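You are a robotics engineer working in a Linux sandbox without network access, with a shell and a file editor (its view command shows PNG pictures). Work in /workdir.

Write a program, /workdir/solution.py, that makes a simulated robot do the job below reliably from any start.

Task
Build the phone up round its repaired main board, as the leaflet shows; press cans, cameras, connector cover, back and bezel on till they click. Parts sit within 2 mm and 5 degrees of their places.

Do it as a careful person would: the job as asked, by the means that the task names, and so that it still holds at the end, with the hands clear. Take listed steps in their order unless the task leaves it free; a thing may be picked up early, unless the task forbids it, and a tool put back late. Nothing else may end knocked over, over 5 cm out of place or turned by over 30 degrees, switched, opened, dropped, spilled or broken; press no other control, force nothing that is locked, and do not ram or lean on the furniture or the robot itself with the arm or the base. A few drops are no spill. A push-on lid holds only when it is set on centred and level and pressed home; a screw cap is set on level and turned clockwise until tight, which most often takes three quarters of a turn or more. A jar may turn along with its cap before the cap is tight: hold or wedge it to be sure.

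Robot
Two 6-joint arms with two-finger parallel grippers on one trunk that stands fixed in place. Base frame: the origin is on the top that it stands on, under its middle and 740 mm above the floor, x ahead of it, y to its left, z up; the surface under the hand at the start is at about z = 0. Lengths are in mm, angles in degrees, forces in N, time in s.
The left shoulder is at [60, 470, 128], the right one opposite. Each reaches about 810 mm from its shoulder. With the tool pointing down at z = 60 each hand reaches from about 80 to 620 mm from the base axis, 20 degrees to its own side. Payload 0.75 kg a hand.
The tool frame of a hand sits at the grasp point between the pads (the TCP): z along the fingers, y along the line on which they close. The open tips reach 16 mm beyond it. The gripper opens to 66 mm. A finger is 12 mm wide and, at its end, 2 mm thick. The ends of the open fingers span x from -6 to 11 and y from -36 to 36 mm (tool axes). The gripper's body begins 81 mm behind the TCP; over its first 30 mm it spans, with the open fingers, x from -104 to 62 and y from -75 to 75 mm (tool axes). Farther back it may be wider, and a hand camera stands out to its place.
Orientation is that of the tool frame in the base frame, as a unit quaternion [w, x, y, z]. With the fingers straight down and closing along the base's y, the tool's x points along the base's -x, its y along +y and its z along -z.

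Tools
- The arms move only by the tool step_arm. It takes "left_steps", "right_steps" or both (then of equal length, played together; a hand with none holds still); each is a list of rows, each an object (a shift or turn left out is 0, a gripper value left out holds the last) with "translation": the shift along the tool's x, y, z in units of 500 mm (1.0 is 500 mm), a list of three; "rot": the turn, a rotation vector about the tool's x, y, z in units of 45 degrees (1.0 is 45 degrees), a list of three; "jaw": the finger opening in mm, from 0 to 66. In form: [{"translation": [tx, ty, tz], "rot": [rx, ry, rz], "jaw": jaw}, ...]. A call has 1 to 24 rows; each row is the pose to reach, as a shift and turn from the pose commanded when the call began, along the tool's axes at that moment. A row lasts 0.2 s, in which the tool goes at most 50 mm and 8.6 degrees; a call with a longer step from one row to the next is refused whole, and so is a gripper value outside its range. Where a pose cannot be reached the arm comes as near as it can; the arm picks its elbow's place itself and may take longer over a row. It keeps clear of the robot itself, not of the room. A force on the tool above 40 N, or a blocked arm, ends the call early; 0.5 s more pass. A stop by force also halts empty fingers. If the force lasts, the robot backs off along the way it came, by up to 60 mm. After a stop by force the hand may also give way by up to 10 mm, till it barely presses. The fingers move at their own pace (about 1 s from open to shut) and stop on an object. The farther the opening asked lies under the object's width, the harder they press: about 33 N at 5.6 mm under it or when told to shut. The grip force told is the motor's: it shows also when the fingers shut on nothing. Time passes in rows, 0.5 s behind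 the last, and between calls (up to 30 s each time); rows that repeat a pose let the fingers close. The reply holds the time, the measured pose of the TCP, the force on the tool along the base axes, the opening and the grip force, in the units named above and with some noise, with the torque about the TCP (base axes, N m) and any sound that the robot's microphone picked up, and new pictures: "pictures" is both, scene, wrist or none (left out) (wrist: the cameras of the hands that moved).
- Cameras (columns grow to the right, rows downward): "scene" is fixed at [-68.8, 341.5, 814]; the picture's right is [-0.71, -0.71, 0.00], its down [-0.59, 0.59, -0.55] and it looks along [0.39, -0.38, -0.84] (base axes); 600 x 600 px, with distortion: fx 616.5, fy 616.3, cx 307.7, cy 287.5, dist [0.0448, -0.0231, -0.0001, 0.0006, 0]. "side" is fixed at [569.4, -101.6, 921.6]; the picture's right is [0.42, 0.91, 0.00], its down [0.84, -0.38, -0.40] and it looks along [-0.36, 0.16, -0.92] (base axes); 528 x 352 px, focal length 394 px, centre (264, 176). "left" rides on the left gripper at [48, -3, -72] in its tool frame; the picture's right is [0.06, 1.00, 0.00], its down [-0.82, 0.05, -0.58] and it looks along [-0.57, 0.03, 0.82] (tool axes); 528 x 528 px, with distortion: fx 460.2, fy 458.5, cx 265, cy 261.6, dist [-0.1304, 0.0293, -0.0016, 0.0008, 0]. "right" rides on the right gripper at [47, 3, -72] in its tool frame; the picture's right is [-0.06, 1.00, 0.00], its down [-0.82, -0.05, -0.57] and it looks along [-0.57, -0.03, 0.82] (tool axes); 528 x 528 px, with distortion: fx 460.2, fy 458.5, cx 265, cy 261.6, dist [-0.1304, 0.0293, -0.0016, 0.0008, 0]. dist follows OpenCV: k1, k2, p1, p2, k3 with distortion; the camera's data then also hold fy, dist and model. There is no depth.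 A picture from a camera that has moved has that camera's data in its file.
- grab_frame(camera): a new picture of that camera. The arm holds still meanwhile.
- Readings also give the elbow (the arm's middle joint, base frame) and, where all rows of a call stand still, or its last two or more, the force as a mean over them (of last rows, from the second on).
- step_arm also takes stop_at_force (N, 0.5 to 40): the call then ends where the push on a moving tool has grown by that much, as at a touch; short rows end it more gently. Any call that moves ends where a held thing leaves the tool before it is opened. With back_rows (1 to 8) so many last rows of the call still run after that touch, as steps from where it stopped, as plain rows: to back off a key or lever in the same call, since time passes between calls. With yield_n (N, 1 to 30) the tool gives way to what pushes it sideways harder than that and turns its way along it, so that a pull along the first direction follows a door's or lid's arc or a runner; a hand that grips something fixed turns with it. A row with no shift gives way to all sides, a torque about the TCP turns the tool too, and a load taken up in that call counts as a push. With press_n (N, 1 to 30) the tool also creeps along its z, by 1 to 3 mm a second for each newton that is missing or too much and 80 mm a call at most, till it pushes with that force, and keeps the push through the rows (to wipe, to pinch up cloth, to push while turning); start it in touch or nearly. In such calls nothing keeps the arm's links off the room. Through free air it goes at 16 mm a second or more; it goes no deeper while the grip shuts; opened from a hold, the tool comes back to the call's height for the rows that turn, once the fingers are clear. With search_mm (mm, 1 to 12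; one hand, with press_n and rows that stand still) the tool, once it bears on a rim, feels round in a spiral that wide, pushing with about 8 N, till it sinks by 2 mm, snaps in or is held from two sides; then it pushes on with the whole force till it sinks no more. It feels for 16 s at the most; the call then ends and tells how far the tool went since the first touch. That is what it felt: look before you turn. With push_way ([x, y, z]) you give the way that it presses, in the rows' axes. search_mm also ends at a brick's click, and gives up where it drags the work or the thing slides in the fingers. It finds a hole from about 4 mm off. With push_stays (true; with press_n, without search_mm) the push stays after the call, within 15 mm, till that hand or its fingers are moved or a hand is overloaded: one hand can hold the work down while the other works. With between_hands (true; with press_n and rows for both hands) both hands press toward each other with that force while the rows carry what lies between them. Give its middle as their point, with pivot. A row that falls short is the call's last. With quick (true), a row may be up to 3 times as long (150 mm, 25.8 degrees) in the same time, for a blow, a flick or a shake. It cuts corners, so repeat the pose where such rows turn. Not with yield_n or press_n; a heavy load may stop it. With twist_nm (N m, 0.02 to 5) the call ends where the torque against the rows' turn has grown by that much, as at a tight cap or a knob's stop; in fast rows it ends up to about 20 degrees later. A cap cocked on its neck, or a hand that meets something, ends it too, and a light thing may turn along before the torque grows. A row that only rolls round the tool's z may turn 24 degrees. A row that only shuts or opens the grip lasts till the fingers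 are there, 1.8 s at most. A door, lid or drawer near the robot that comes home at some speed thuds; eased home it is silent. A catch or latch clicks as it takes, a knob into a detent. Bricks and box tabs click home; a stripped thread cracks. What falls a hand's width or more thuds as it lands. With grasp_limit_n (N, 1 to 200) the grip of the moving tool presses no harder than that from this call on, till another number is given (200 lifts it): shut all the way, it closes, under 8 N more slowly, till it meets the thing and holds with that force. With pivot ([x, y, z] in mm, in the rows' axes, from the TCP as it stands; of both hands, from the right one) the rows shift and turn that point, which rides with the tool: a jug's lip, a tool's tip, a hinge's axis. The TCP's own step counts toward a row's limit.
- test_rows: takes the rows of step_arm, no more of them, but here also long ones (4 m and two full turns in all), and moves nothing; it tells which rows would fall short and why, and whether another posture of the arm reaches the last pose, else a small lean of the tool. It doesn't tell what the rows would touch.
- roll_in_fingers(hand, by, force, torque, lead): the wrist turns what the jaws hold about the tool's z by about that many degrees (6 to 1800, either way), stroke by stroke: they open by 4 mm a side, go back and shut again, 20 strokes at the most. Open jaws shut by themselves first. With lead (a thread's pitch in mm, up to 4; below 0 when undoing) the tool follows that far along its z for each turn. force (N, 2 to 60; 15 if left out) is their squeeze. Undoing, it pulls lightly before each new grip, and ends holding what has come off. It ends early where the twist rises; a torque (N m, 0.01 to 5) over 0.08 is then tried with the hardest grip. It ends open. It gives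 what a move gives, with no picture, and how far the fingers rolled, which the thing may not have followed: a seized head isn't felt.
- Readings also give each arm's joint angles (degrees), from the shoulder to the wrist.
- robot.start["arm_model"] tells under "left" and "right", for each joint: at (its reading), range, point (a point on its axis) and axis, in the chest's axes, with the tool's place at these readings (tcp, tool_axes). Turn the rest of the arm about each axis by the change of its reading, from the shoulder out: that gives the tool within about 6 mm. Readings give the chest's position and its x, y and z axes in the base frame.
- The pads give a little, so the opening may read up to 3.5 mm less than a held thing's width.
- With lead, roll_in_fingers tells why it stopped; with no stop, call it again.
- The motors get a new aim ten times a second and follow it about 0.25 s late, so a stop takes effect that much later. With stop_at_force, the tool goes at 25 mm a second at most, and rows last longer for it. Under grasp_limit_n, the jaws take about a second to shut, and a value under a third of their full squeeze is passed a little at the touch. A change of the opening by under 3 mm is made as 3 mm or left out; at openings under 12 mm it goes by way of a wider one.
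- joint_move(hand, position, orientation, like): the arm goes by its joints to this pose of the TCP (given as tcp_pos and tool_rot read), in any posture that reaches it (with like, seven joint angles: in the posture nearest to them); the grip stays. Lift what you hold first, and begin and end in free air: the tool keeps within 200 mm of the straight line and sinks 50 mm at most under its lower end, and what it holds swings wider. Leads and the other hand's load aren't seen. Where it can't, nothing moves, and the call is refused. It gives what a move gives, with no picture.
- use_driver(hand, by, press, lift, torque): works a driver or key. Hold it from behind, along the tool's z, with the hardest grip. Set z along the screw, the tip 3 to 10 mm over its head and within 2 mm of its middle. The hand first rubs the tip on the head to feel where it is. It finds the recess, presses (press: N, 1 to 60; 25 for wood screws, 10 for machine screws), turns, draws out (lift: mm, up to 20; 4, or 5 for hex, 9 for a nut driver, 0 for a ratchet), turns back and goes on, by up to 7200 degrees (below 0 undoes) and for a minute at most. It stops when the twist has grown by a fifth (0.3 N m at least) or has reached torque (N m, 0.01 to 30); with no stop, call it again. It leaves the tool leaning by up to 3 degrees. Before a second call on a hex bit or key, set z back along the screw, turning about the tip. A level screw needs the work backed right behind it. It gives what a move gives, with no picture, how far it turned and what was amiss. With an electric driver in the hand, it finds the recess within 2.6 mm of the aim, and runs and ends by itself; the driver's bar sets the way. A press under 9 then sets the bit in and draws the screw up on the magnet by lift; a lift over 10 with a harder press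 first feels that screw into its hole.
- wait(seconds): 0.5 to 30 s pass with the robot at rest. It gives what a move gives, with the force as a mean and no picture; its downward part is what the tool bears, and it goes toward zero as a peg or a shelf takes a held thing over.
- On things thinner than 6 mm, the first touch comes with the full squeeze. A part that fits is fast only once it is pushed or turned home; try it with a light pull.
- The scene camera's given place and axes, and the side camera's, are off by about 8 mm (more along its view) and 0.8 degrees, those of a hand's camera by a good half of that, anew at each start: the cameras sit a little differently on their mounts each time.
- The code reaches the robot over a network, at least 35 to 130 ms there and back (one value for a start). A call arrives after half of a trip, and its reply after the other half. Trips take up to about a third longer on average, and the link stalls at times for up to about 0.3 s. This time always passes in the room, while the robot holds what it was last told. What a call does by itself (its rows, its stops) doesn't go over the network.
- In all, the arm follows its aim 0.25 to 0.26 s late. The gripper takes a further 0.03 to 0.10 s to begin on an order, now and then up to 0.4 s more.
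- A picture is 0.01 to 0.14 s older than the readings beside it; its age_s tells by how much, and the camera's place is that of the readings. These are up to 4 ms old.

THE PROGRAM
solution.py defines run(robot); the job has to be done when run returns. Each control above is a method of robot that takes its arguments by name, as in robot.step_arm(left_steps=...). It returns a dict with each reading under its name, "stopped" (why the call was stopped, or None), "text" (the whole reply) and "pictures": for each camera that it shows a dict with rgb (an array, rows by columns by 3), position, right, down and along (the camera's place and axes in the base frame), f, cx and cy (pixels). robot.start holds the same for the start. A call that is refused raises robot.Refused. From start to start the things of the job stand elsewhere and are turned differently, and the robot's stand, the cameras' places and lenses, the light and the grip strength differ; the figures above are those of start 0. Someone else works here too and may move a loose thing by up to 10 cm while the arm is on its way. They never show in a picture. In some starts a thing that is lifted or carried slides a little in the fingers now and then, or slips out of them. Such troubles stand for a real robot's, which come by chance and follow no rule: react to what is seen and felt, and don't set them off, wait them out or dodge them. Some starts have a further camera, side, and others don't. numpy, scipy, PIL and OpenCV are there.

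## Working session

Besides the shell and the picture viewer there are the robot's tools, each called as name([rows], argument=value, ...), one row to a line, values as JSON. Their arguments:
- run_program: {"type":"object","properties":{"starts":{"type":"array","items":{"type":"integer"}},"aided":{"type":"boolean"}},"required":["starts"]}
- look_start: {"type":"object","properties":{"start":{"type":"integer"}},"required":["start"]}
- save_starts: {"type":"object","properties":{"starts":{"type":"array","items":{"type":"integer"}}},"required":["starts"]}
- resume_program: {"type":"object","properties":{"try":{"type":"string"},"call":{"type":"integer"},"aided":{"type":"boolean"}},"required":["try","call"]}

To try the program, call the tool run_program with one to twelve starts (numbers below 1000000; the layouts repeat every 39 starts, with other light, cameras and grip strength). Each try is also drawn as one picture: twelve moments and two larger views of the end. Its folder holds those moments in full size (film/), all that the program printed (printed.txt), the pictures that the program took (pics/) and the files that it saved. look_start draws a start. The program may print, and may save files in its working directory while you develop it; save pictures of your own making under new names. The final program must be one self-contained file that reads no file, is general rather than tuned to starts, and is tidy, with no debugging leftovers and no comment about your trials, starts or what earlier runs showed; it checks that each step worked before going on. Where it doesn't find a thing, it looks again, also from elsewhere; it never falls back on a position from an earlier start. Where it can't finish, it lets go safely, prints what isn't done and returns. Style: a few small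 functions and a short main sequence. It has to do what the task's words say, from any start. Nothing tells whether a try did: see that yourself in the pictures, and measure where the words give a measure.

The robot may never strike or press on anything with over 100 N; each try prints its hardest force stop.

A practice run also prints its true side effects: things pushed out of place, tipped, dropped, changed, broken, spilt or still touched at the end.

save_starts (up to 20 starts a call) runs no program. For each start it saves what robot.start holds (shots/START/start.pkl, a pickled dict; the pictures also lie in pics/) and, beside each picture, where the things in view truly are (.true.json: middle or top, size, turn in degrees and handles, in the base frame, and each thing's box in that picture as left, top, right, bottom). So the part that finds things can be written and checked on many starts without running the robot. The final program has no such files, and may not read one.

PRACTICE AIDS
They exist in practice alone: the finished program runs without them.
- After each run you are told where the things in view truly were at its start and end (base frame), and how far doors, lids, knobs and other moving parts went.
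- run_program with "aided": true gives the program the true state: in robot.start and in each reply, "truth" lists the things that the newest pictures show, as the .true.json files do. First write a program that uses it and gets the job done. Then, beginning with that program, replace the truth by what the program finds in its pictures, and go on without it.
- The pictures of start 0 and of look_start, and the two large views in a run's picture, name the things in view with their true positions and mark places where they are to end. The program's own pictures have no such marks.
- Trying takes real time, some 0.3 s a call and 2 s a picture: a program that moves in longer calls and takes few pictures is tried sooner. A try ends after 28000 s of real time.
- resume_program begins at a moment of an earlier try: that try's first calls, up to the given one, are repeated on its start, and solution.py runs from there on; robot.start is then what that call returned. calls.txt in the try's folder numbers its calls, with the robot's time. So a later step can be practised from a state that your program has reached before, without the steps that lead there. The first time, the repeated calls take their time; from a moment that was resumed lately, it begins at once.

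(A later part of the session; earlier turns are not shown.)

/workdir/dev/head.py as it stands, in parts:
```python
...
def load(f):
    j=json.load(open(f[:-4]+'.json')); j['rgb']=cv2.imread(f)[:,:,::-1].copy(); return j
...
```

```bash
cd /workdir; cat dev/log.py
```

```text
import pickle, time, os, copy
np.set_printoptions(precision=2,suppress=True,linewidth=200)
LOG=[]; SHOTS=[0]
def dump(): pickle.dump(LOG, open('log.pkl','wb')); pickle.dump(LOOKS, open('looks.pkl','wb'))
def _draw(view,edges,fit,tag):
    if not hasattr(view,'canvas'):
        view.canvas=cv2.resize(np.clip(255*(view.rgb.clip(0)/255.)**0.65,0,255).astype(np.uint8),None,fx=2,fy=2,interpolation=cv2.INTER_CUBIC); SHOTS[0]+=1; view.no=SHOTS[0]
    if len(edges.points)>1:
        uv,n,_=edges.project(fit.pose); d,w=edges.offsets(uv,n,2.5)
        for p,dd,ww in zip(uv,d,w):
            q=tuple(np.round((p+.5)*2-.5).astype(int)); col=(0,255,0) if ww>.1 and abs(dd)<.6 else (255,255,0) if ww>.1 and abs(dd)<1.2 else (255,0,0)
            cv2.rectangle(view.canvas,q,(q[0]+1,q[1]+1),col,-1)
    cv2.imwrite('v%03d.jpg'%view.no,view.canvas[::-1,::-1,::-1],[1,88])
_efit=Edges.fit; TAG=['fingers']; LOOKS=[]; PICS=[0]
def _report(f,t):
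    _draw(f.edges.view,f.edges,f,TAG[0])
    print('  v%03d %-16s n%4d share %.2f'%(f.edges.view.no,TAG[0],len(f.edges.points),f.share),f.move,'sd',np.sqrt(np.diag(f.doubt))[[0,1,2,5]],'%.1fs'%t,'g%d'%f.k)
KK=[0]
def _fit(self,T,doubt):
    f=_efit(self,T,doubt); f.edges=self; f.doubt=doubt; f.k=KK[0]; KK[0]+=1
    if TAG[0]=='fingers': _report(f,0)
    return f
Edges.fit=_fit
_bfit=Bench.fit
def _bf(self,name,*a):
    view,arm=self.view,self.arm; TAG[0]=name; KK[0]=0; t=time.process_time(); f=_bfit(self,name,*a); _report(f,time.process_time()-t); TAG[0]='fingers'
    LOOKS.append(dict(no=view.no,pic=view.pic,side=arm.side,name=name,scene={o:self.world.at(o,arm.camera) for o in self.bodies},doubt=f.doubt,pose=f.pose,share=f.share,clear=cv2.imencode('.png',view.clear)[1],camera=self.world.at(arm.camera),tips=self.world.at(arm.tips,arm.camera),opening=arm.opening))
    return f
Bench.fit=_bf
_pic=Arm.picture
def _pc(self):
    v=_pic(self); PICS[0]+=1; v.pic=PICS[0]; return v
Arm.picture=_pc
def snap(b,arm,tag=''):
    v=arm.see(); _draw(v,Edges(v,np.eye(4),np.zeros((0,3)),np.zeros((0,3)),None),None,tag); print('  v%03d snap'%v.no,tag)
    LOOKS.append(dict(no=v.no,pic=v.pic,name=tag,scene={o:b.world.at(o,arm.camera) for o in b.bodies},camera=b.world.at(arm.camera)))
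_settle=Arm.settle
def _st(self,goal,*a,**k):
    t=self.reply['clock']; m0=gap(self.world.at(self.tips),goal); r=_settle(self,goal,*a,**k)
    print('  settle','%.0fs'%(self.reply['clock']-t),m0,'->',gap(self.world.at(self.tips),goal)); return r
Arm.settle=_st
_take=Arm.take; CALLS=[0]
def _tk(self,reply):
    _take(self,reply)
    known=('clock','left','right','chest','stops so far','stopped')
    extra=[l for l in reply.get('text','').split('\n') if not l.startswith(known)]
    if extra or reply.get('stopped'): print('  !! t=%.1f'%reply['clock'],(reply.get('stopped') or '')[:90],extra)
_arr=Arm.arrive
def _ar(self,aim,reply):
    try: _arr(self,aim,reply)
    finally: LOG.append(dict(t=reply['clock'],side=self.side,q=self.q,aim=aim,tips=self.world.at(self.tips),F=reply[self.side+'_force'],M=reply[self.side+'_moment'],o=self.opening,gf=reply[self.side+'_gripper_force']))
Arm.arrive=_ar
Arm.take=_tk
def keep(b,tag):
    r=b.robot; b.robot=None
    for a in b.arms.values(): a.robot=None
    pickle.dump((b.world.__dict__,{s:{k:v for k,v in a.__dict__.items() if k!='world'} for s,a in b.arms.items()}),open(f'state_{tag}.pkl','wb'))
    b.robot=r
    for a in b.arms.values(): a.robot=r
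    print('== kept',tag,'at t=',max(a.reply['clock'] for a in b.arms.values()))
def quiet(run):
    import io,contextlib,traceback
    def go(robot):
        buf=open('full.txt','w')
        with contextlib.redirect_stdout(buf):
            try: run(robot)
            except Exception: traceback.print_exc(file=buf)
        buf.close(); dump()
        print(''.join(l for l in open('full.txt') if not l.startswith(('  v','  settle','==','  ok','  !!'))))
    return go

def now(b): return max(a.reply['clock'] for a in b.arms.values())
def _wrap(fn,after):
    f=globals()[fn]
    def g(b,*a,**k):
        print('== %s t=%.0f'%(fn,now(b)),getattr(a[0],'name',a[0]),b.arm.side)
        r=f(b,*a,**k); after(b,r,*a); return r
    globals()[fn]=g
def _a_pick(b,r,part,grip): print('  ok held',part.name,b.arm.opening,untwist(b.world.at(b.arm.tips,part.name))[:3],'tilt %.0f'%(180-tilt_of(b.world.at(b.arm.tips))))
def _a_pinch(b,r,part,grip):
    if not r: print('regrip',part.name,b.arm.opening,gap(grip,b.world.at(b.arm.tips,part.name))[:3])
def _a_place(b,r,part,host,seat): print('  ok' if seated(b.world,part) else 'BAD','placed',part.name,'on',host,untwist(inv(seat)@b.world.at(part.name,host)))
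def _a_press(b,r,part): print('  ok' if part.name in b.fast else 'BAD','pressed',part.name,b.arm.side,PUSH,offset(b.world,part))
def _a_push(b,r,part): print('  ok' if part.name in b.fast else 'BAD','pushed',offset(b.world,part))
def _a_choose(b,r,part):
    if abs(r[1][2,3]+5*-abs(r[1][2,0])-part.body.tops[1]+part.depth)>.3 or r[0].side!=part.side: print('grip',part.name,r[0].side,r[1][:3,3],'yaw %.0f lean %.0f'%(yaw_of(r[1]),180-tilt_of(r[1])),r[2][0])
def _a_confirm(b,r,name,T): print('confirm',name,r,T[:3,3].round(),'->',b.world.at(name)[:3,3].round(1),'tilt %.0f t=%.0f'%(tilt_of(b.world.at(name)),now(b)))
for _n,_f in dict(pick=_a_pick,pinch=_a_pinch,place=_a_place,press=_a_press,push_in=_a_push,choose_grip=_a_choose,confirm=_a_confirm,slide_in=lambda *a:0,recover=lambda *a:0).items(): _wrap(_n,_f)
_push=Arm.push; PUSH=[0,0,0]
def _ps(self,q,force):
    at=self.reached(q); _push(self,q,force); print('  v push',force,gap(at,self.world.at(self.tips))[:3],self.reply[self.side+'_force'])
    if norm(force): PUSH[:]=int(norm(force)),int(q[2]),int(round(180-tilt_of(at)))
Arm.push=_ps
_fs=Bench.follow_slide
def _fs2(self,name,fit):
    r=_fs(self,name,fit)
    if r is not fit: print('  ok slid',name,r.move)
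    return r
Bench.follow_slide=_fs2
```

```bash
cd /workdir; ls shots/0 shots/0/pics; python3 - <<'E'
import json,glob
f=glob.glob('shots/0/pics/*left*.true.json')[0]
d=json.load(open(f))
for t in (d if isinstance(d,list) else d.get('things',d)):
    print(t)
E
```

```text
shots/0:
pics
start.pkl

shots/0/pics:
000_left.json
000_left.png
000_left.true.json
000_right.json
000_right.png
000_right.true.json
000_scene.json
000_scene.png
000_scene.true.json
000_side.json
000_side.png
000_side.true.json
{'name': 'repaired main board', 'centre': [275.0, 220.0, 16.0], 'size': [57.0, 38.0, 5.0], 'yaw': -103.0, 'tilt': 0, 'foot_top_z': [13.0, 18.0]}
{'name': 'phone earpiece', 'centre': [374.0, 113.0, 15.0], 'size': [13.0, 7.0, 4.0], 'yaw': -103.0, 'tilt': 0, 'foot_top_z': [13.0, 17.0], 'box': [29, 34, 51, 52]}
{'name': 'coin motor', 'centre': [258.0, 142.0, 15.0], 'size': [10.0, 10.0, 4.0], 'yaw': -103.0, 'tilt': 0, 'foot_top_z': [13.0, 17.0]}
{'name': 'loudspeaker box', 'centre': [447.0, 187.0, 16.0], 'size': [22.0, 19.0, 5.0], 'yaw': -103.0, 'tilt': 0, 'foot_top_z': [13.0, 18.0], 'box': [131, 137, 165, 170]}
{'name': 'small charging board', 'centre': [432.0, 119.0, 15.0], 'size': [32.0, 19.0, 4.0], 'yaw': -103.0, 'tilt': 0, 'foot_top_z': [13.0, 17.0], 'box': [36, 106, 80, 143]}
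{'name': 'flat phone battery', 'centre': [218.0, -147.0, 15.0], 'size': [54.0, 52.0, 4.0], 'yaw': -110.0, 'tilt': 0, 'foot_top_z': [13.0, 17.0]}
{'name': 'charging coil plate', 'centre': [293.0, -174.0, 13.0], 'size': [54.0, 52.0, 1.0], 'yaw': -110.0, 'tilt': 0, 'foot_top_z': [13.0, 14.0]}
{'name': 'sim card carrier', 'centre': [377.0, -191.0, 15.0], 'size': [25.0, 15.0, 3.0], 'yaw': -110.0, 'tilt': 0, 'foot_top_z': [13.0, 16.0]}
{'name': 'large shield can', 'centre': [341.0, 216.0, 14.0], 'size': [20.0, 22.0, 2.0], 'yaw': -103.0, 'tilt': 0, 'foot_top_z': [13.0, 15.0], 'box': [171, -18, 210, 25]}
{'name': 'small shield can', 'centre': [331.0, 172.0, 14.0], 'size': [12.0, 14.0, 2.0], 'yaw': -103.0, 'tilt': 0, 'foot_top_z': [13.0, 15.0], 'box': [111, -16, 131, -6]}
{'name': 'connector cover', 'centre': [321.0, 125.0, 14.0], 'size': [20.0, 7.0, 2.0], 'yaw': -103.0, 'tilt': 0, 'foot_top_z': [13.0, 15.0]}
{'name': 'large camera', 'centre': [395.0, 204.0, 15.0], 'size': [12.0, 12.0, 5.0], 'yaw': -103.0, 'tilt': 0, 'foot_top_z': [13.0, 18.0], 'box': [160, 72, 182, 97]}
{'name': 'small camera', 'centre': [385.0, 160.0, 15.0], 'size': [10.0, 10.0, 4.0], 'yaw': -103.0, 'tilt': 0, 'foot_top_z': [13.0, 17.0], 'box': [98, 54, 117, 74]}
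{'name': 'teal phone back', 'centre': [233.0, -253.0, 14.0], 'size': [60.0, 144.0, 2.0], 'yaw': -110.0, 'tilt': 0, 'foot_top_z': [13.0, 15.0]}
{'name': 'camera bezel', 'centre': [358.0, -261.0, 14.0], 'size': [17.0, 33.0, 2.0], 'yaw': -110.0, 'tilt': 0, 'foot_top_z': [13.0, 15.0]}
{'name': 'open phone frame', 'centre': [358.0, 0.0, 27.0], 'size': [64.0, 148.0, 10.0], 'yaw': -90.0, 'tilt': 0, 'foot_top_z': [22.0, 32.0]}
```

```bash
cd /workdir; grep -n -A70 "== pick.*coin motor" runs/038_start19/full.txt | cut -c1-200 | head -90
```

```text
365:== pick t=651 coin motor left
366-  v082 left mat         n 156 share 0.86 [ 0.38 -0.31  0.06  0.   -0.01 -0.07] sd [0.94 0.78 0.87 0.14] 0.2s g0
367-  v082 coin motor       n  42 share 0.98 [ 0.09  0.01  0.01 -0.   -0.01  0.  ] sd [1.66 1.66 0.17 2.92] 0.2s g1
368-  v083 left mat         n 127 share 0.86 [-0.18  0.06 -0.   -0.01 -0.    0.04] sd [0.22 0.19 0.25 0.09] 0.0s g0
369-  v083 coin motor       n  42 share 0.98 [ 0.02  0.01  0.01 -0.   -0.01  0.  ] sd [0.42 0.42 0.16 3.08] 0.1s g1
370-  settle 7s [-0.36  1.13 -9.11  0.39  0.05  0.22] -> [ 0.3  -0.06  0.36  0.23  0.21 -0.19]
371-  settle 4s [ 0.3  -0.06 -4.64  0.23  0.21 -0.19] -> [ 0.04  0.19 -0.32  0.39  0.2  -0.18]
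372-  v084 left mat         n  91 share 0.80 [ 0.09  0.02  0.09  0.01 -0.02 -0.  ] sd [0.2  0.17 0.22 0.08] 0.0s g0
373-  v084 coin motor       n  42 share 0.97 [ 0.06 -0.05  0.01 -0.   -0.01 -0.  ] sd [0.33 0.32 0.14 3.16] 0.1s g1
374-  settle 0s [-0.   -0.03 -0.23  0.36  0.19 -0.19] -> [-0.   -0.03 -0.23  0.36  0.19 -0.19]
375-== pinch t=673 coin motor left
376-  v085 left mat         n  80 share 0.82 [-0.02 -0.02 -0.04  0.    0.01  0.01] sd [0.17 0.15 0.19 0.08] 0.0s g0
377-  v085 coin motor       n  33 share 0.93 [-0.06  0.08  0.   -0.02 -0.   -0.01] sd [0.46 0.16 0.15 0.51] 0.1s g0
378-  v086 left mat         n 165 share 0.75 [-0.21 -0.08 -0.06 -0.02  0.04  0.02] sd [0.2  0.15 0.21 0.08] 0.0s g0
379-  v086 coin motor       n  43 share 0.24 [-0.01  0.   -0.   -0.   -0.01 -0.  ] sd [0.16 0.13 0.18 0.59] 0.0s g2
380-  v086 coin motor       n  43 share 0.96 [ 0.06 -0.05  0.95 -0.02  0.84 -0.  ] sd [0.26 0.24 1.51 0.78] 0.1s g0
381-  ok held coin motor 9.2 [ 0.22 -0.08  0.02] tilt 4
382-== place t=680 coin motor left
383-  v087 jig              n 125 share 0.85 [ 0.14  0.06 -0.11  0.02 -0.01  0.04] sd [0.41 0.34 0.59 0.09] 0.1s g0
384-  v087 frame            n 490 share 0.66 [ 0.14 -0.03  0.1   0.   -0.    0.12] sd [0.23 0.23 0.21 0.22] 0.1s g1
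385-  v087 coin motor       n  30 share 0.20 [ 0.    0.    0.   -0.   -0.01 -0.  ] sd [0.16 0.13 0.18 0.59] 0.0s g2
386-  v087 coin motor       n  30 share 0.94 [ 0.06 -0.04  0.99  0.04  0.74  0.  ] sd [0.26 0.24 1.51 0.78] 0.1s g2
387-  v088 jig              n 113 share 0.87 [ 0.19  0.16  0.02  0.04 -0.03  0.  ] sd [0.18 0.17 0.24 0.08] 0.0s g0
388-  v088 frame            n 400 share 0.63 [ 0.02  0.    0.04  0.   -0.01  0.01] sd [0.13 0.1  0.16 0.12] 0.1s g2
389-  v088 coin motor       n  43 share 0.17 [ 0.    0.    0.   -0.   -0.01 -0.  ] sd [0.16 0.13 0.18 0.59] 0.0s g0
390-  v088 coin motor       n  43 share 0.89 [ 0.06 -0.05  0.93 -0.06  0.91 -0.  ] sd [0.26 0.24 1.51 0.78] 0.1s g0
391-  settle 7s [-0.02  0.8  -9.12  0.25  0.19  0.14] -> [ 0.01  0.33 -0.62  0.19  0.3   0.31]
392-  v089 jig              n 112 share 0.82 [-0.07 -0.11 -0.03 -0.01  0.01  0.  ] sd [0.16 0.15 0.2  0.07] 0.0s g0
393-  v089 frame            n 307 share 0.64 [ 0.   -0.04 -0.01  0.01  0.   -0.03] sd [0.1  0.09 0.16 0.1 ] 0.1s g0
394-  v089 coin motor       n  43 share 0.22 [ 0.    0.    0.   -0.   -0.01 -0.  ] sd [0.16 0.13 0.18 0.59] 0.0s g2
395-  v089 coin motor       n  43 share 0.83 [ 0.06 -0.05  0.95 -0.08  0.81 -0.  ] sd [0.26 0.24 1.51 0.78] 0.1s g0
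396-  settle 5s [-0.13  0.31 -1.66  0.2   0.31  0.29] -> [-0.18 -0.15 -0.06  0.11  0.38  0.13]
397-  v090 jig              n 112 share 0.74 [-0.1  -0.11 -0.02 -0.02  0.02  0.03] sd [0.15 0.14 0.18 0.07] 0.0s g0
398-  v090 frame            n 306 share 0.64 [ 0.02 -0.04  0.01  0.01 -0.01 -0.03] sd [0.1  0.08 0.15 0.09] 0.1s g1
399-  v090 coin motor       n  43 share 0.22 [ 0.02 -0.01  0.01  0.   -0.01  0.  ] sd [0.16 0.13 0.18 0.59] 0.0s g1
400-  v090 coin motor       n  43 share 0.83 [ 0.06 -0.05  0.93 -0.04  0.8  -0.  ] sd [0.26 0.24 1.51 0.78] 0.1s g0
401-  settle 0s [-0.22 -0.08 -0.06  0.12  0.4   0.13] -> [-0.22 -0.08 -0.06  0.12  0.4   0.13]
402-  v091 jig              n 215 share 0.87 [ 0.01 -0.14  0.01 -0.03  0.   -0.  ] sd [0.18 0.15 0.2  0.07] 0.1s g0
403-  v091 frame            n 716 share 0.63 [ 0.04 -0.04  0.03  0.   -0.   -0.02] sd [0.22 0.22 0.14 0.22] 0.1s g1
404-  v091 coin motor       n  60 share 0.90 [-0.46 -0.14 -0.19  0.01  0.19 -0.  ] sd [1.   1.   0.71 2.5 ] 0.1s g0
405-  ok placed coin motor on frame [-0.46 -0.14 -0.19  0.01  0.19 -0.  ]
406-== choose_grip t=708 earpiece left
407-== pick t=708 earpiece left
408-  v092 left mat         n 226 share 0.87 [-0.62  0.22 -0.11 -0.01  0.1   0.02] sd [0.64 0.5  0.58 0.13] 0.1s g0
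409-  v092 earpiece         n  60 share 0.83 [0.02 0.2  0.   0.01 0.   0.02] sd [1.66 1.66 0.17 2.92] 0.2s g0
410-  v093 left mat         n 170 share 0.87 [-0.11  0.13 -0.    0.02 -0.   -0.01] sd [0.2  0.21 0.22 0.1 ] 0.0s g0
411-  v093 earpiece         n  60 share 0.82 [ 0.02  0.09  0.    0.01  0.   -0.07] sd [0.42 0.44 0.14 1.72] 0.1s g0
412-  settle 7s [ 0.71  0.09 -5.87  0.17  0.03 -0.16] -> [-0.19  0.31 -0.89  0.61  0.16 -0.02]
413-  settle 10s [-0.19  0.31 -5.89  0.61  0.16 -0.02] -> [-0.07 -0.61  0.29  0.53  0.05 -0.15]
414-  v094 left mat         n 154 share 0.87 [ 0.15 -0.04 -0.03 -0.02 -0.04  0.01] sd [0.18 0.19 0.19 0.09] 0.0s g0
415-  v094 earpiece         n  60 share 0.88 [-0.03  0.11  0.    0.   -0.    0.06] sd [0.32 0.36 0.12 1.41] 0.0s g0
416-  settle 13s [ 0.1  -0.91  0.39  0.48  0.07 -0.09] -> [0.31 0.18 0.31 0.58 0.06 0.04]
417-== pinch t=749 earpiece left
418-  v095 left mat         n 149 share 0.88 [ 0.11 -0.07 -0.14 -0.03 -0.03  0.  ] sd [0.16 0.17 0.16 0.08] 0.0s g0
419-  v095 earpiece         n  54 share 0.94 [-0.09 -0.02 -0.    0.01 -0.02 -0.02] sd [0.16 0.27 0.13 0.51] 0.0s g0
420-  v096 left mat         n 237 share 0.81 [-0.03 -0.04 -0.07 -0.01  0.01 -0.  ] sd [0.17 0.17 0.18 0.08] 0.0s g0
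421-  v096 earpiece         n  65 share 0.85 [-0.02 -0.01 -0.01 -0.01 -0.03  0.  ] sd [0.13 0.23 0.16 0.57] 0.0s g0
422-  ok held earpiece 12.6 [ 0.03 -0.19  2.19] tilt 32
423-== place t=754 earpiece left
424-  v097 jig              n 187 share 0.94 [ 0.1  -0.04  0.05 -0.01 -0.02  0.01] sd [0.39 0.33 0.6  0.09] 0.2s g0
425-  v097 frame            n 169 share 0.64 [ 0.11  0.    0.01 -0.    0.   -0.13] sd [0.25 0.25 0.13 0.24] 0.1s g0
426-  v097 earpiece         n  70 share 0.70 [-0.01  0.01 -0.01  0.01  0.   -0.  ] sd [0.08 0.22 0.13 0.55] 0.0s g0
427-  v097 earpiece         n  85 share 0.73 [-0.02  0.02  0.   -1.6   0.16 -0.02] sd [0.21 0.3  1.51 0.74] 0.2s g2
428-  v098 jig              n 154 share 0.93 [-0.06  0.1  -0.02  0.01  0.02 -0.02] sd [0.19 0.18 0.2  0.08] 0.1s g0
429-  v098 frame            n 172 share 0.65 [ 0.   -0.01  0.02 -0.01  0.   -0.03] sd [0.16 0.14 0.11 0.15] 0.0s g0
430-  v098 earpiece         n  70 share 0.94 [-0.    0.01 -0.02 -0.1   0.01 -0.  ] sd [0.06 0.22 0.13 0.54] 0.0s g0
431-  settle 10s [  0.06   0.49 -11.62   0.41  -0.03   0.03] -> [ 0.43  0.1  -0.57 -0.   -0.14  0.18]
432-  v099 jig              n  98 share 0.83 [-0.02  0.04 -0.2  -0.01  0.01 -0.  ] sd [0.18 0.16 0.19 0.07] 0.1s g1
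433-  v099 frame            n  91 share 0.55 [ 0.01  0.06  0.06 -0.03 -0.   -0.  ] sd [0.14 0.14 0.11 0.13] 0.0s g1
434-  v099 earpiece         n  70 share 0.96 [-0.    0.01 -0.01 -0.08  0.02 -0.01] sd [0.05 0.21 0.13 0.53] 0.0s g0
435-  settle 11s [ 0.43  0.09 -1.74 -0.01 -0.18  0.18] -> [-0.13  0.07 -0.47  0.2  -0.19  0.25]
```

```bash
cd /workdir; ls runs/038_start19 | grep -v '^v[0-9]' ; ls runs/038_start19/film; cat runs/038_start19/printed.txt | head -20; ls runs | tail -5
```

```text
calls.txt
film
film.png
full.txt
log.pkl
looks.pkl
pics
printed.txt
solution.py
00_0s.png
01_45s.png
02_86s.png
03_138s.png
04_223s.png
05_351s.png
06_486s.png
07_666s.png
08_823s.png
09_1012s.png
10_1184s.png
11_1390s.png
regrip loudspeaker 18.1 [-0.49  0.01 -1.27]
The phone is built up.

038_start3
038_start31
038_start4
038_start5
038_start9
```

```bash
cd /workdir; cat dev/show.py; python3 dev/show.py 038_start19 4 180 270 350 440 2 84 85 86 87 88 90 91 97
```

```text
#!/usr/bin/env python3
# usage: show.py dir cols x0 y0 x1 y1 scale n n n ...   (crop in 528-px rotated coords)
import sys,cv2,numpy as np,glob
d=sys.argv[1]; 
if not d.startswith('/'): d=sorted(glob.glob(f'/workdir/runs/*{d}'))[-1]
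cols=int(sys.argv[2]); x0,y0,x1,y1=[int(x)*2 for x in sys.argv[3:7]]; sc=float(sys.argv[7]); ims=[]
for n in sys.argv[8:]:
    f=glob.glob(f'{d}/**/v{int(n):03d}.jpg',recursive=True)[0]
    im=cv2.resize(cv2.imread(f)[y0:y1,x0:x1],None,fx=sc/2,fy=sc/2,interpolation=cv2.INTER_AREA if sc<2 else cv2.INTER_CUBIC); cv2.putText(im,n,(3,16),0,.55,(0,0,255),2); ims.append(im)
while len(ims)%cols: ims.append(ims[0]*0)
cv2.imwrite('/workdir/dev/m.png',np.vstack([np.hstack(ims[k:k+cols]) for k in range(0,len(ims),cols)]))
```

View /workdir/dev/m.png

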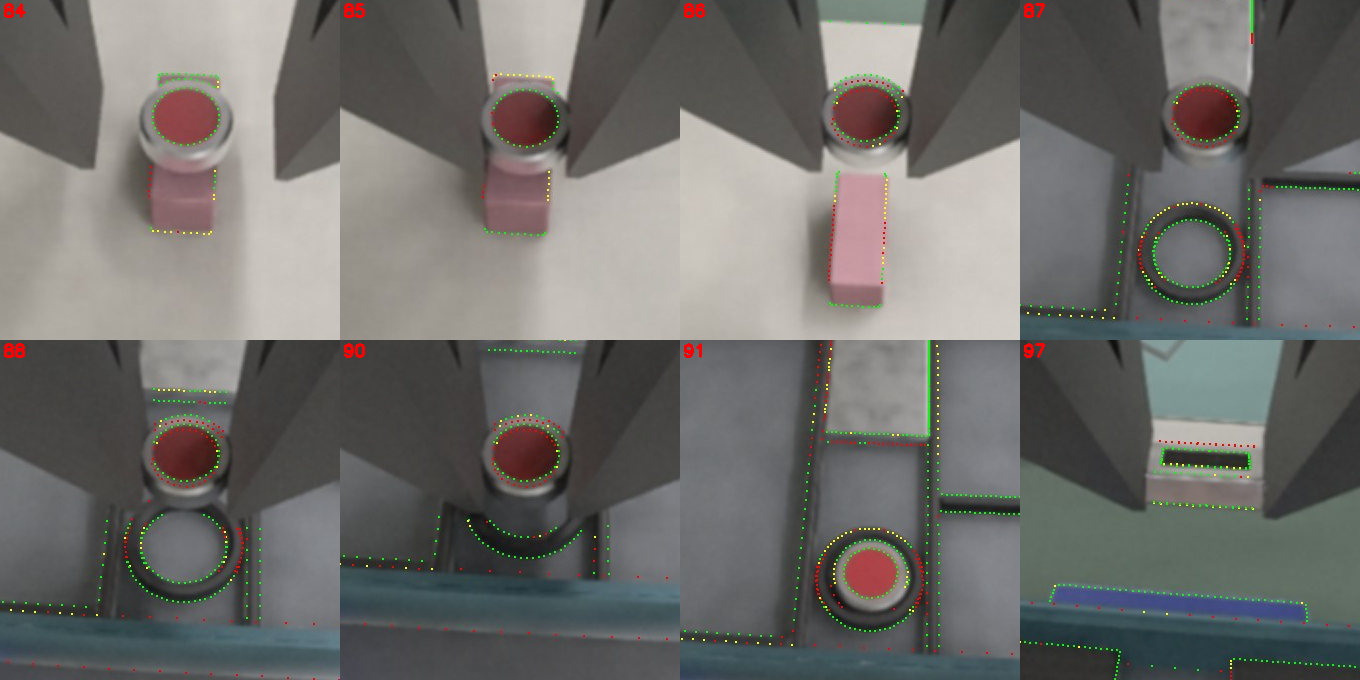

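```bash
cd /workdir; cat runs/038_start12/printed.txt; grep -n -A75 "== pick.*charging" runs/038_start12/full.txt | cut -c1-200 | head -110
```

```text
charging board: the charging board is not where it should be
confirm charging board True [301. -13.  26.] -> [301.  -13.   25.4] tilt 0 t=851
back: stopped in row 10 (right hand): the held thing left the tool
confirm back True [ 278. -167.   13.] -> [ 278.  -166.7   13.5] tilt 9 t=1234
bezel: the bezel is not where it should be
confirm bezel False [ 364. -172.   13.] -> [ 363.2 -166.2   13. ] tilt 0 t=1392
confirm bezel True [ 363. -166.   10.] -> [ 363.1 -165.3   11. ] tilt 43 t=1403
grip bezel left [ 0.    0.   -0.26] yaw 180 lean 8 back
regrip bezel 32.3 [ 1.57 -0.07 -0.95]
The phone is built up.

443:== pick t=758 charging board left
444-  v101 left mat         n  86 share 0.85 [ 0.25  0.41  0.08  0.04 -0.03  0.05] sd [0.44 0.51 0.42 0.12] 0.1s g0
445-  v101 charging board   n 317 share 0.75 [-0.03  0.06 -0.02  0.    0.02  0.02] sd [1.66 1.66 0.19 2.92] 0.4s g0
446-  v102 left mat         n  79 share 0.80 [ 0.09 -0.11 -0.04 -0.01 -0.02  0.01] sd [0.22 0.19 0.24 0.1 ] 0.0s g0
447-  v102 charging board   n 313 share 0.72 [ 0.08 -0.07 -0.01 -0.01  0.01  0.07] sd [0.41 0.41 0.16 1.04] 0.1s g0
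448-  settle 6s [-1.61 -0.23 -9.02  0.19  0.36  0.02] -> [-0.35  0.02 -0.51  0.16  0.37  0.08]
449-  settle 8s [-0.36  0.02 -5.51  0.16  0.37  0.08] -> [-0.21  0.09 -0.34  0.56  0.44  0.17]
450-  v103 left mat         n  70 share 0.81 [ 0.04 -0.11 -0.02 -0.01 -0.01 -0.  ] sd [0.21 0.17 0.22 0.1 ] 0.0s g0
451-  v103 charging board   n 306 share 0.72 [ 0.05  0.02 -0.02  0.    0.04  0.02] sd [0.32 0.31 0.14 0.75] 0.2s g0
452-  settle 1s [-0.14 -0.1  -0.28  0.41  0.29  0.2 ] -> [-0.16 -0.06 -0.07  0.6   0.43  0.19]
453-== pinch t=784 charging board left
454-  v104 left mat         n  60 share 0.82 [-0.02 -0.01 -0.03 -0.   -0.   -0.  ] sd [0.19 0.15 0.2  0.09] 0.0s g0
455-  v104 charging board   n 205 share 0.69 [ 0.1   0.08 -0.03 -0.    0.14  0.09] sd [0.49 0.16 0.14 0.49] 0.1s g0
456-  v105 left mat         n  83 share 0.71 [ 0.06 -0.06 -0.03 -0.01  0.    0.03] sd [0.2  0.17 0.22 0.09] 0.0s g0
457-  v105 charging board   n 206 share 0.71 [ 0.01  0.   -0.   -0.    0.23  0.03] sd [0.12 0.11 0.16 0.36] 0.0s g0
458-  v105 charging board   n 206 share 0.75 [-0.03 -0.06  0.09  0.33  0.45  0.3 ] sd [0.23 0.23 1.51 0.62] 0.1s g0
459-  ok held charging board 18.1 [-0.5  -0.04 -3.01] tilt 1
460-== place t=790 charging board left
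461-  v106 jig              n  63 share 0.87 [ 0.08  0.22  0.14  0.01 -0.03  0.02] sd [0.46 0.41 0.55 0.11] 0.1s g0
462-  v106 frame            n 285 share 0.62 [ 0.17 -0.26 -0.27 -0.    0.   -0.05] sd [0.34 0.24 0.39 0.27] 0.2s g2
463-  v106 charging board   n 162 share 0.56 [ 0.01  0.01 -0.02 -0.03 -0.01 -0.06] sd [0.07 0.04 0.14 0.19] 0.0s g0
464-  v106 charging board   n 162 share 0.56 [ 0.07  0.04 -0.1  -0.01 -0.1  -0.14] sd [0.21 0.2  1.51 0.53] 0.1s g0
465-  v107 jig              n  47 share 0.71 [-0.03 -0.21  0.01 -0.02  0.01 -0.  ] sd [0.23 0.17 0.32 0.09] 0.0s g0
466-  v107 frame            n 249 share 0.56 [ 0.09 -0.08 -0.14 -0.01 -0.    0.01] sd [0.21 0.12 0.3  0.14] 0.1s g2
467-  v107 charging board   n 185 share 0.56 [ 0.    0.   -0.01 -0.   -0.01 -0.02] sd [0.06 0.03 0.13 0.15] 0.0s g0
468-  v107 charging board   n 196 share 0.58 [ 0.03  0.04 -0.3   0.89 -1.13 -0.25] sd [0.21 0.2  1.51 0.52] 0.1s g2
469-  settle 10s [ -0.58   0.09 -10.45   0.35   0.26   0.15] -> [ 0.25  0.09 -0.65  0.18  0.09  0.06]
470-  v108 jig              n  54 share 0.86 [-0.    0.02  0.03 -0.   -0.    0.01] sd [0.23 0.16 0.29 0.09] 0.0s g0
471-  v108 frame            n 252 share 0.52 [-0.   -0.02 -0.06 -0.   -0.01 -0.01] sd [0.19 0.1  0.25 0.13] 0.1s g1
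472-  v108 charging board   n 207 share 0.19 [-0.   -0.   -0.    0.03  0.    0.  ] sd [0.06 0.03 0.12 0.13] 0.0s g0
473-  v108 charging board   n 218 share 0.49 [-0.12 -0.01 -1.62  0.23 -1.87 -0.09] sd [0.21 0.2  1.51 0.52] 0.2s g1
474-  ok slid charging board [-0.12 -0.01 -1.62  0.23 -1.87 -0.09]
475-  settle 5s [ 0.24  0.02 -1.65  2.05  0.33  0.14] -> [ 0.21 -0.07  0.07  2.13  0.41  0.11]
476-  v109 jig              n  52 share 0.85 [-0.01 -0.14  0.03 -0.01  0.    0.01] sd [0.21 0.14 0.25 0.09] 0.0s g0
477-  v109 frame            n 256 share 0.53 [ 0.04 -0.03 -0.06 -0.   -0.01  0.  ] sd [0.17 0.09 0.23 0.12] 0.0s g1
478-  v109 charging board   n 240 share 0.49 [-0.05 -0.01  0.06 -0.1  -0.06 -0.01] sd [0.16 0.07 0.36 0.27] 0.0s g2
479-  v109 charging board   n 240 share 0.59 [ 0.07  0.08 -0.9   0.78  0.03 -0.11] sd [0.26 0.21 1.54 0.57] 0.2s g1
480-  settle 0s [ 0.06 -0.16  0.09  2.18  0.32  0.14] -> [ 0.06 -0.16  0.09  2.18  0.32  0.14]
481-  v110 jig              n 140 share 0.77 [ 0.09  0.02  0.06  0.01 -0.01 -0.02] sd [0.23 0.15 0.25 0.09] 0.0s g0
482-  v110 frame            n 450 share 0.61 [ 0.04 -0.16 -0.03 -0.   -0.01 -0.01] sd [0.25 0.22 0.22 0.23] 0.1s g2
483-  v110 charging board   n 304 share 0.44 [-0.2  -0.12 -0.    0.06 -0.16 -0.08] sd [1.   1.   0.72 2.5 ] 0.3s g1
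484-charging board: the charging board is not where it should be
485-== recover t=822 charging board left
486-  v111 jig              n 460 share 0.81 [ 0.05  0.23 -0.38  0.11  0.01  0.38] sd [ 5.  5. 10.  3.] 0.7s g0
487-  v111 jig              n 463 share 0.80 [ 0.08  0.03 -0.12  0.06  0.03  0.03] sd [1.25 1.25 2.5  0.75] 0.2s g0
488-  v112 jig              n 472 share 0.79 [-0.16 -0.02  0.    0.    0.03 -0.  ] sd [0.26 0.24 0.29 0.08] 0.1s g0
489-  v112 frame            n 973 share 0.64 [-0.16 -0.06  0.02 -0.   -0.   -0.06] sd [0.72 0.72 0.19 0.72] 0.3s g1
490-  v113 jig              n 356 share 0.91 [ 0.05  0.02  0.2   0.01 -0.01 -0.02] sd [0.38 0.32 0.39 0.09] 0.1s g0
491-  v113 frame            n 777 share 0.72 [ 0.06  0.03 -0.    0.    0.   -0.03] sd [0.14 0.2  0.17 0.16] 0.1s g1
492-  v114 jig              n 360 share 0.86 [-0.36  0.03 -0.13 -0.01  0.07  0.04] sd [0.38 0.36 0.38 0.11] 0.1s g0
493-  v114 frame            n 979 share 0.60 [ 0.03  0.02 -0.01  0.   -0.    0.02] sd [0.13 0.13 0.16 0.12] 0.2s g1
494-  v115 left mat         n 734 share 0.50 [-0.04  0.08  0.98 -0.24  0.23  0.76] sd [ 5.  5. 10.  3.] 0.6s g0
495-  v115 left mat         n 723 share 0.51 [ 0.   -0.    0.02 -0.01  0.01  0.  ] sd [1.25 1.25 2.5  0.75] 0.2s g0
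496-== confirm t=846 charging board right
497-  v116 jig              n 324 share 0.79 [-0.5  -0.36  0.4  -0.02  0.05  0.03] sd [0.97 0.81 1.17 0.13] 0.2s g0
498-  v116 frame            n 761 share 0.71 [ 0.06  0.13  0.06 -0.03  0.02  0.03] sd [0.11 0.14 0.17 0.11] 0.1s g0
499-  v116 charging board   n 204 share 0.76 [-0.02  0.03  0.01  0.23  0.    0.11] sd [1.53 1.53 0.56 5.  ] 0.3s g1
500-  v117 jig              n 595 share 0.81 [-0.26 -0.46 -0.38 -0.09  0.08  0.01] sd [0.96 0.92 0.58 0.13] 0.2s g0
501-  v117 frame            n 982 share 0.61 [ 0.03  0.05  0.01 -0.02  0.01  0.02] sd [0.1  0.13 0.17 0.1 ] 0.1s g0
502-  v117 charging board   n 256 share 0.68 [-0.06  0.   -0.1  -0.1   0.12  0.08] sd [0.2  0.17 0.53 0.53] 0.0s g0
503-confirm charging board True [301. -13.  26.] -> [301.  -13.   25.4] tilt 0 t=851
504-== choose_grip t=851 loudspeaker right
505-== pick t=856 loudspeaker left
506-  v118 left mat         n 291 share 0.64 [ 0.01 -0.04 -0.11 -0.02 -0.01  0.01] sd [0.48 0.56 0.59 0.14] 0.1s g0
507-  v118 loudspeaker      n 234 share 0.95 [ 0.04 -0.09  0.03  0.   -0.01 -0.09] sd [1.66 1.66 0.18 2.92] 0.3s g2
508-  v119 left mat         n 274 share 0.63 [ 0.01 -0.13  0.18 -0.   -0.03 -0.03] sd [0.22 0.19 0.24 0.09] 0.1s g0
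509-  v119 loudspeaker      n 235 share 0.94 [ 0.04  0.02  0.05  0.   -0.04  0.05] sd [0.41 0.41 0.15 1.09] 0.1s g1
510-  settle 5s [-1.01  1.04 -8.86  0.28  0.37  0.01] -> [-0.07  0.12 -0.8   0.07  0.24 -0.05]
511-  settle 6s [-0.07  0.11 -5.8   0.07  0.24 -0.05] -> [ 0.09  0.2  -0.33  0.3   0.32  0.04]
512-  v120 left mat         n 220 share 0.59 [ 0.06 -0.1   0.07 -0.02 -0.03  0.  ] sd [0.18 0.17 0.21 0.08] 0.1s g0
513-  v120 loudspeaker      n 236 share 0.96 [ 0.   -0.03  0.06  0.   -0.04  0.01] sd [0.32 0.31 0.15 0.78] 0.2s g1
514-  settle 0s [ 0.08  0.08 -0.24  0.24  0.36  0.05] -> [ 0.08  0.08 -0.24  0.24  0.36  0.05]
515-== pinch t=877 loudspeaker left
516-  v121 left mat         n 204 share 0.54 [ 0.08 -0.    0.02 -0.01 -0.02  0.02] sd [0.17 0.14 0.19 0.07] 0.0s g0
517-  v121 loudspeaker      n 190 share 0.95 [-0.28  0.02  0.02 -0.04 -0.06  0.08] sd [0.28 0.16 0.14 0.49] 0.0s g0
518-  v122 left mat         n 274 share 0.54 [-0.01  0.1   0.    0.02 -0.01  0.  ] sd [0.17 0.17 0.2  0.07] 0.1s g0
```

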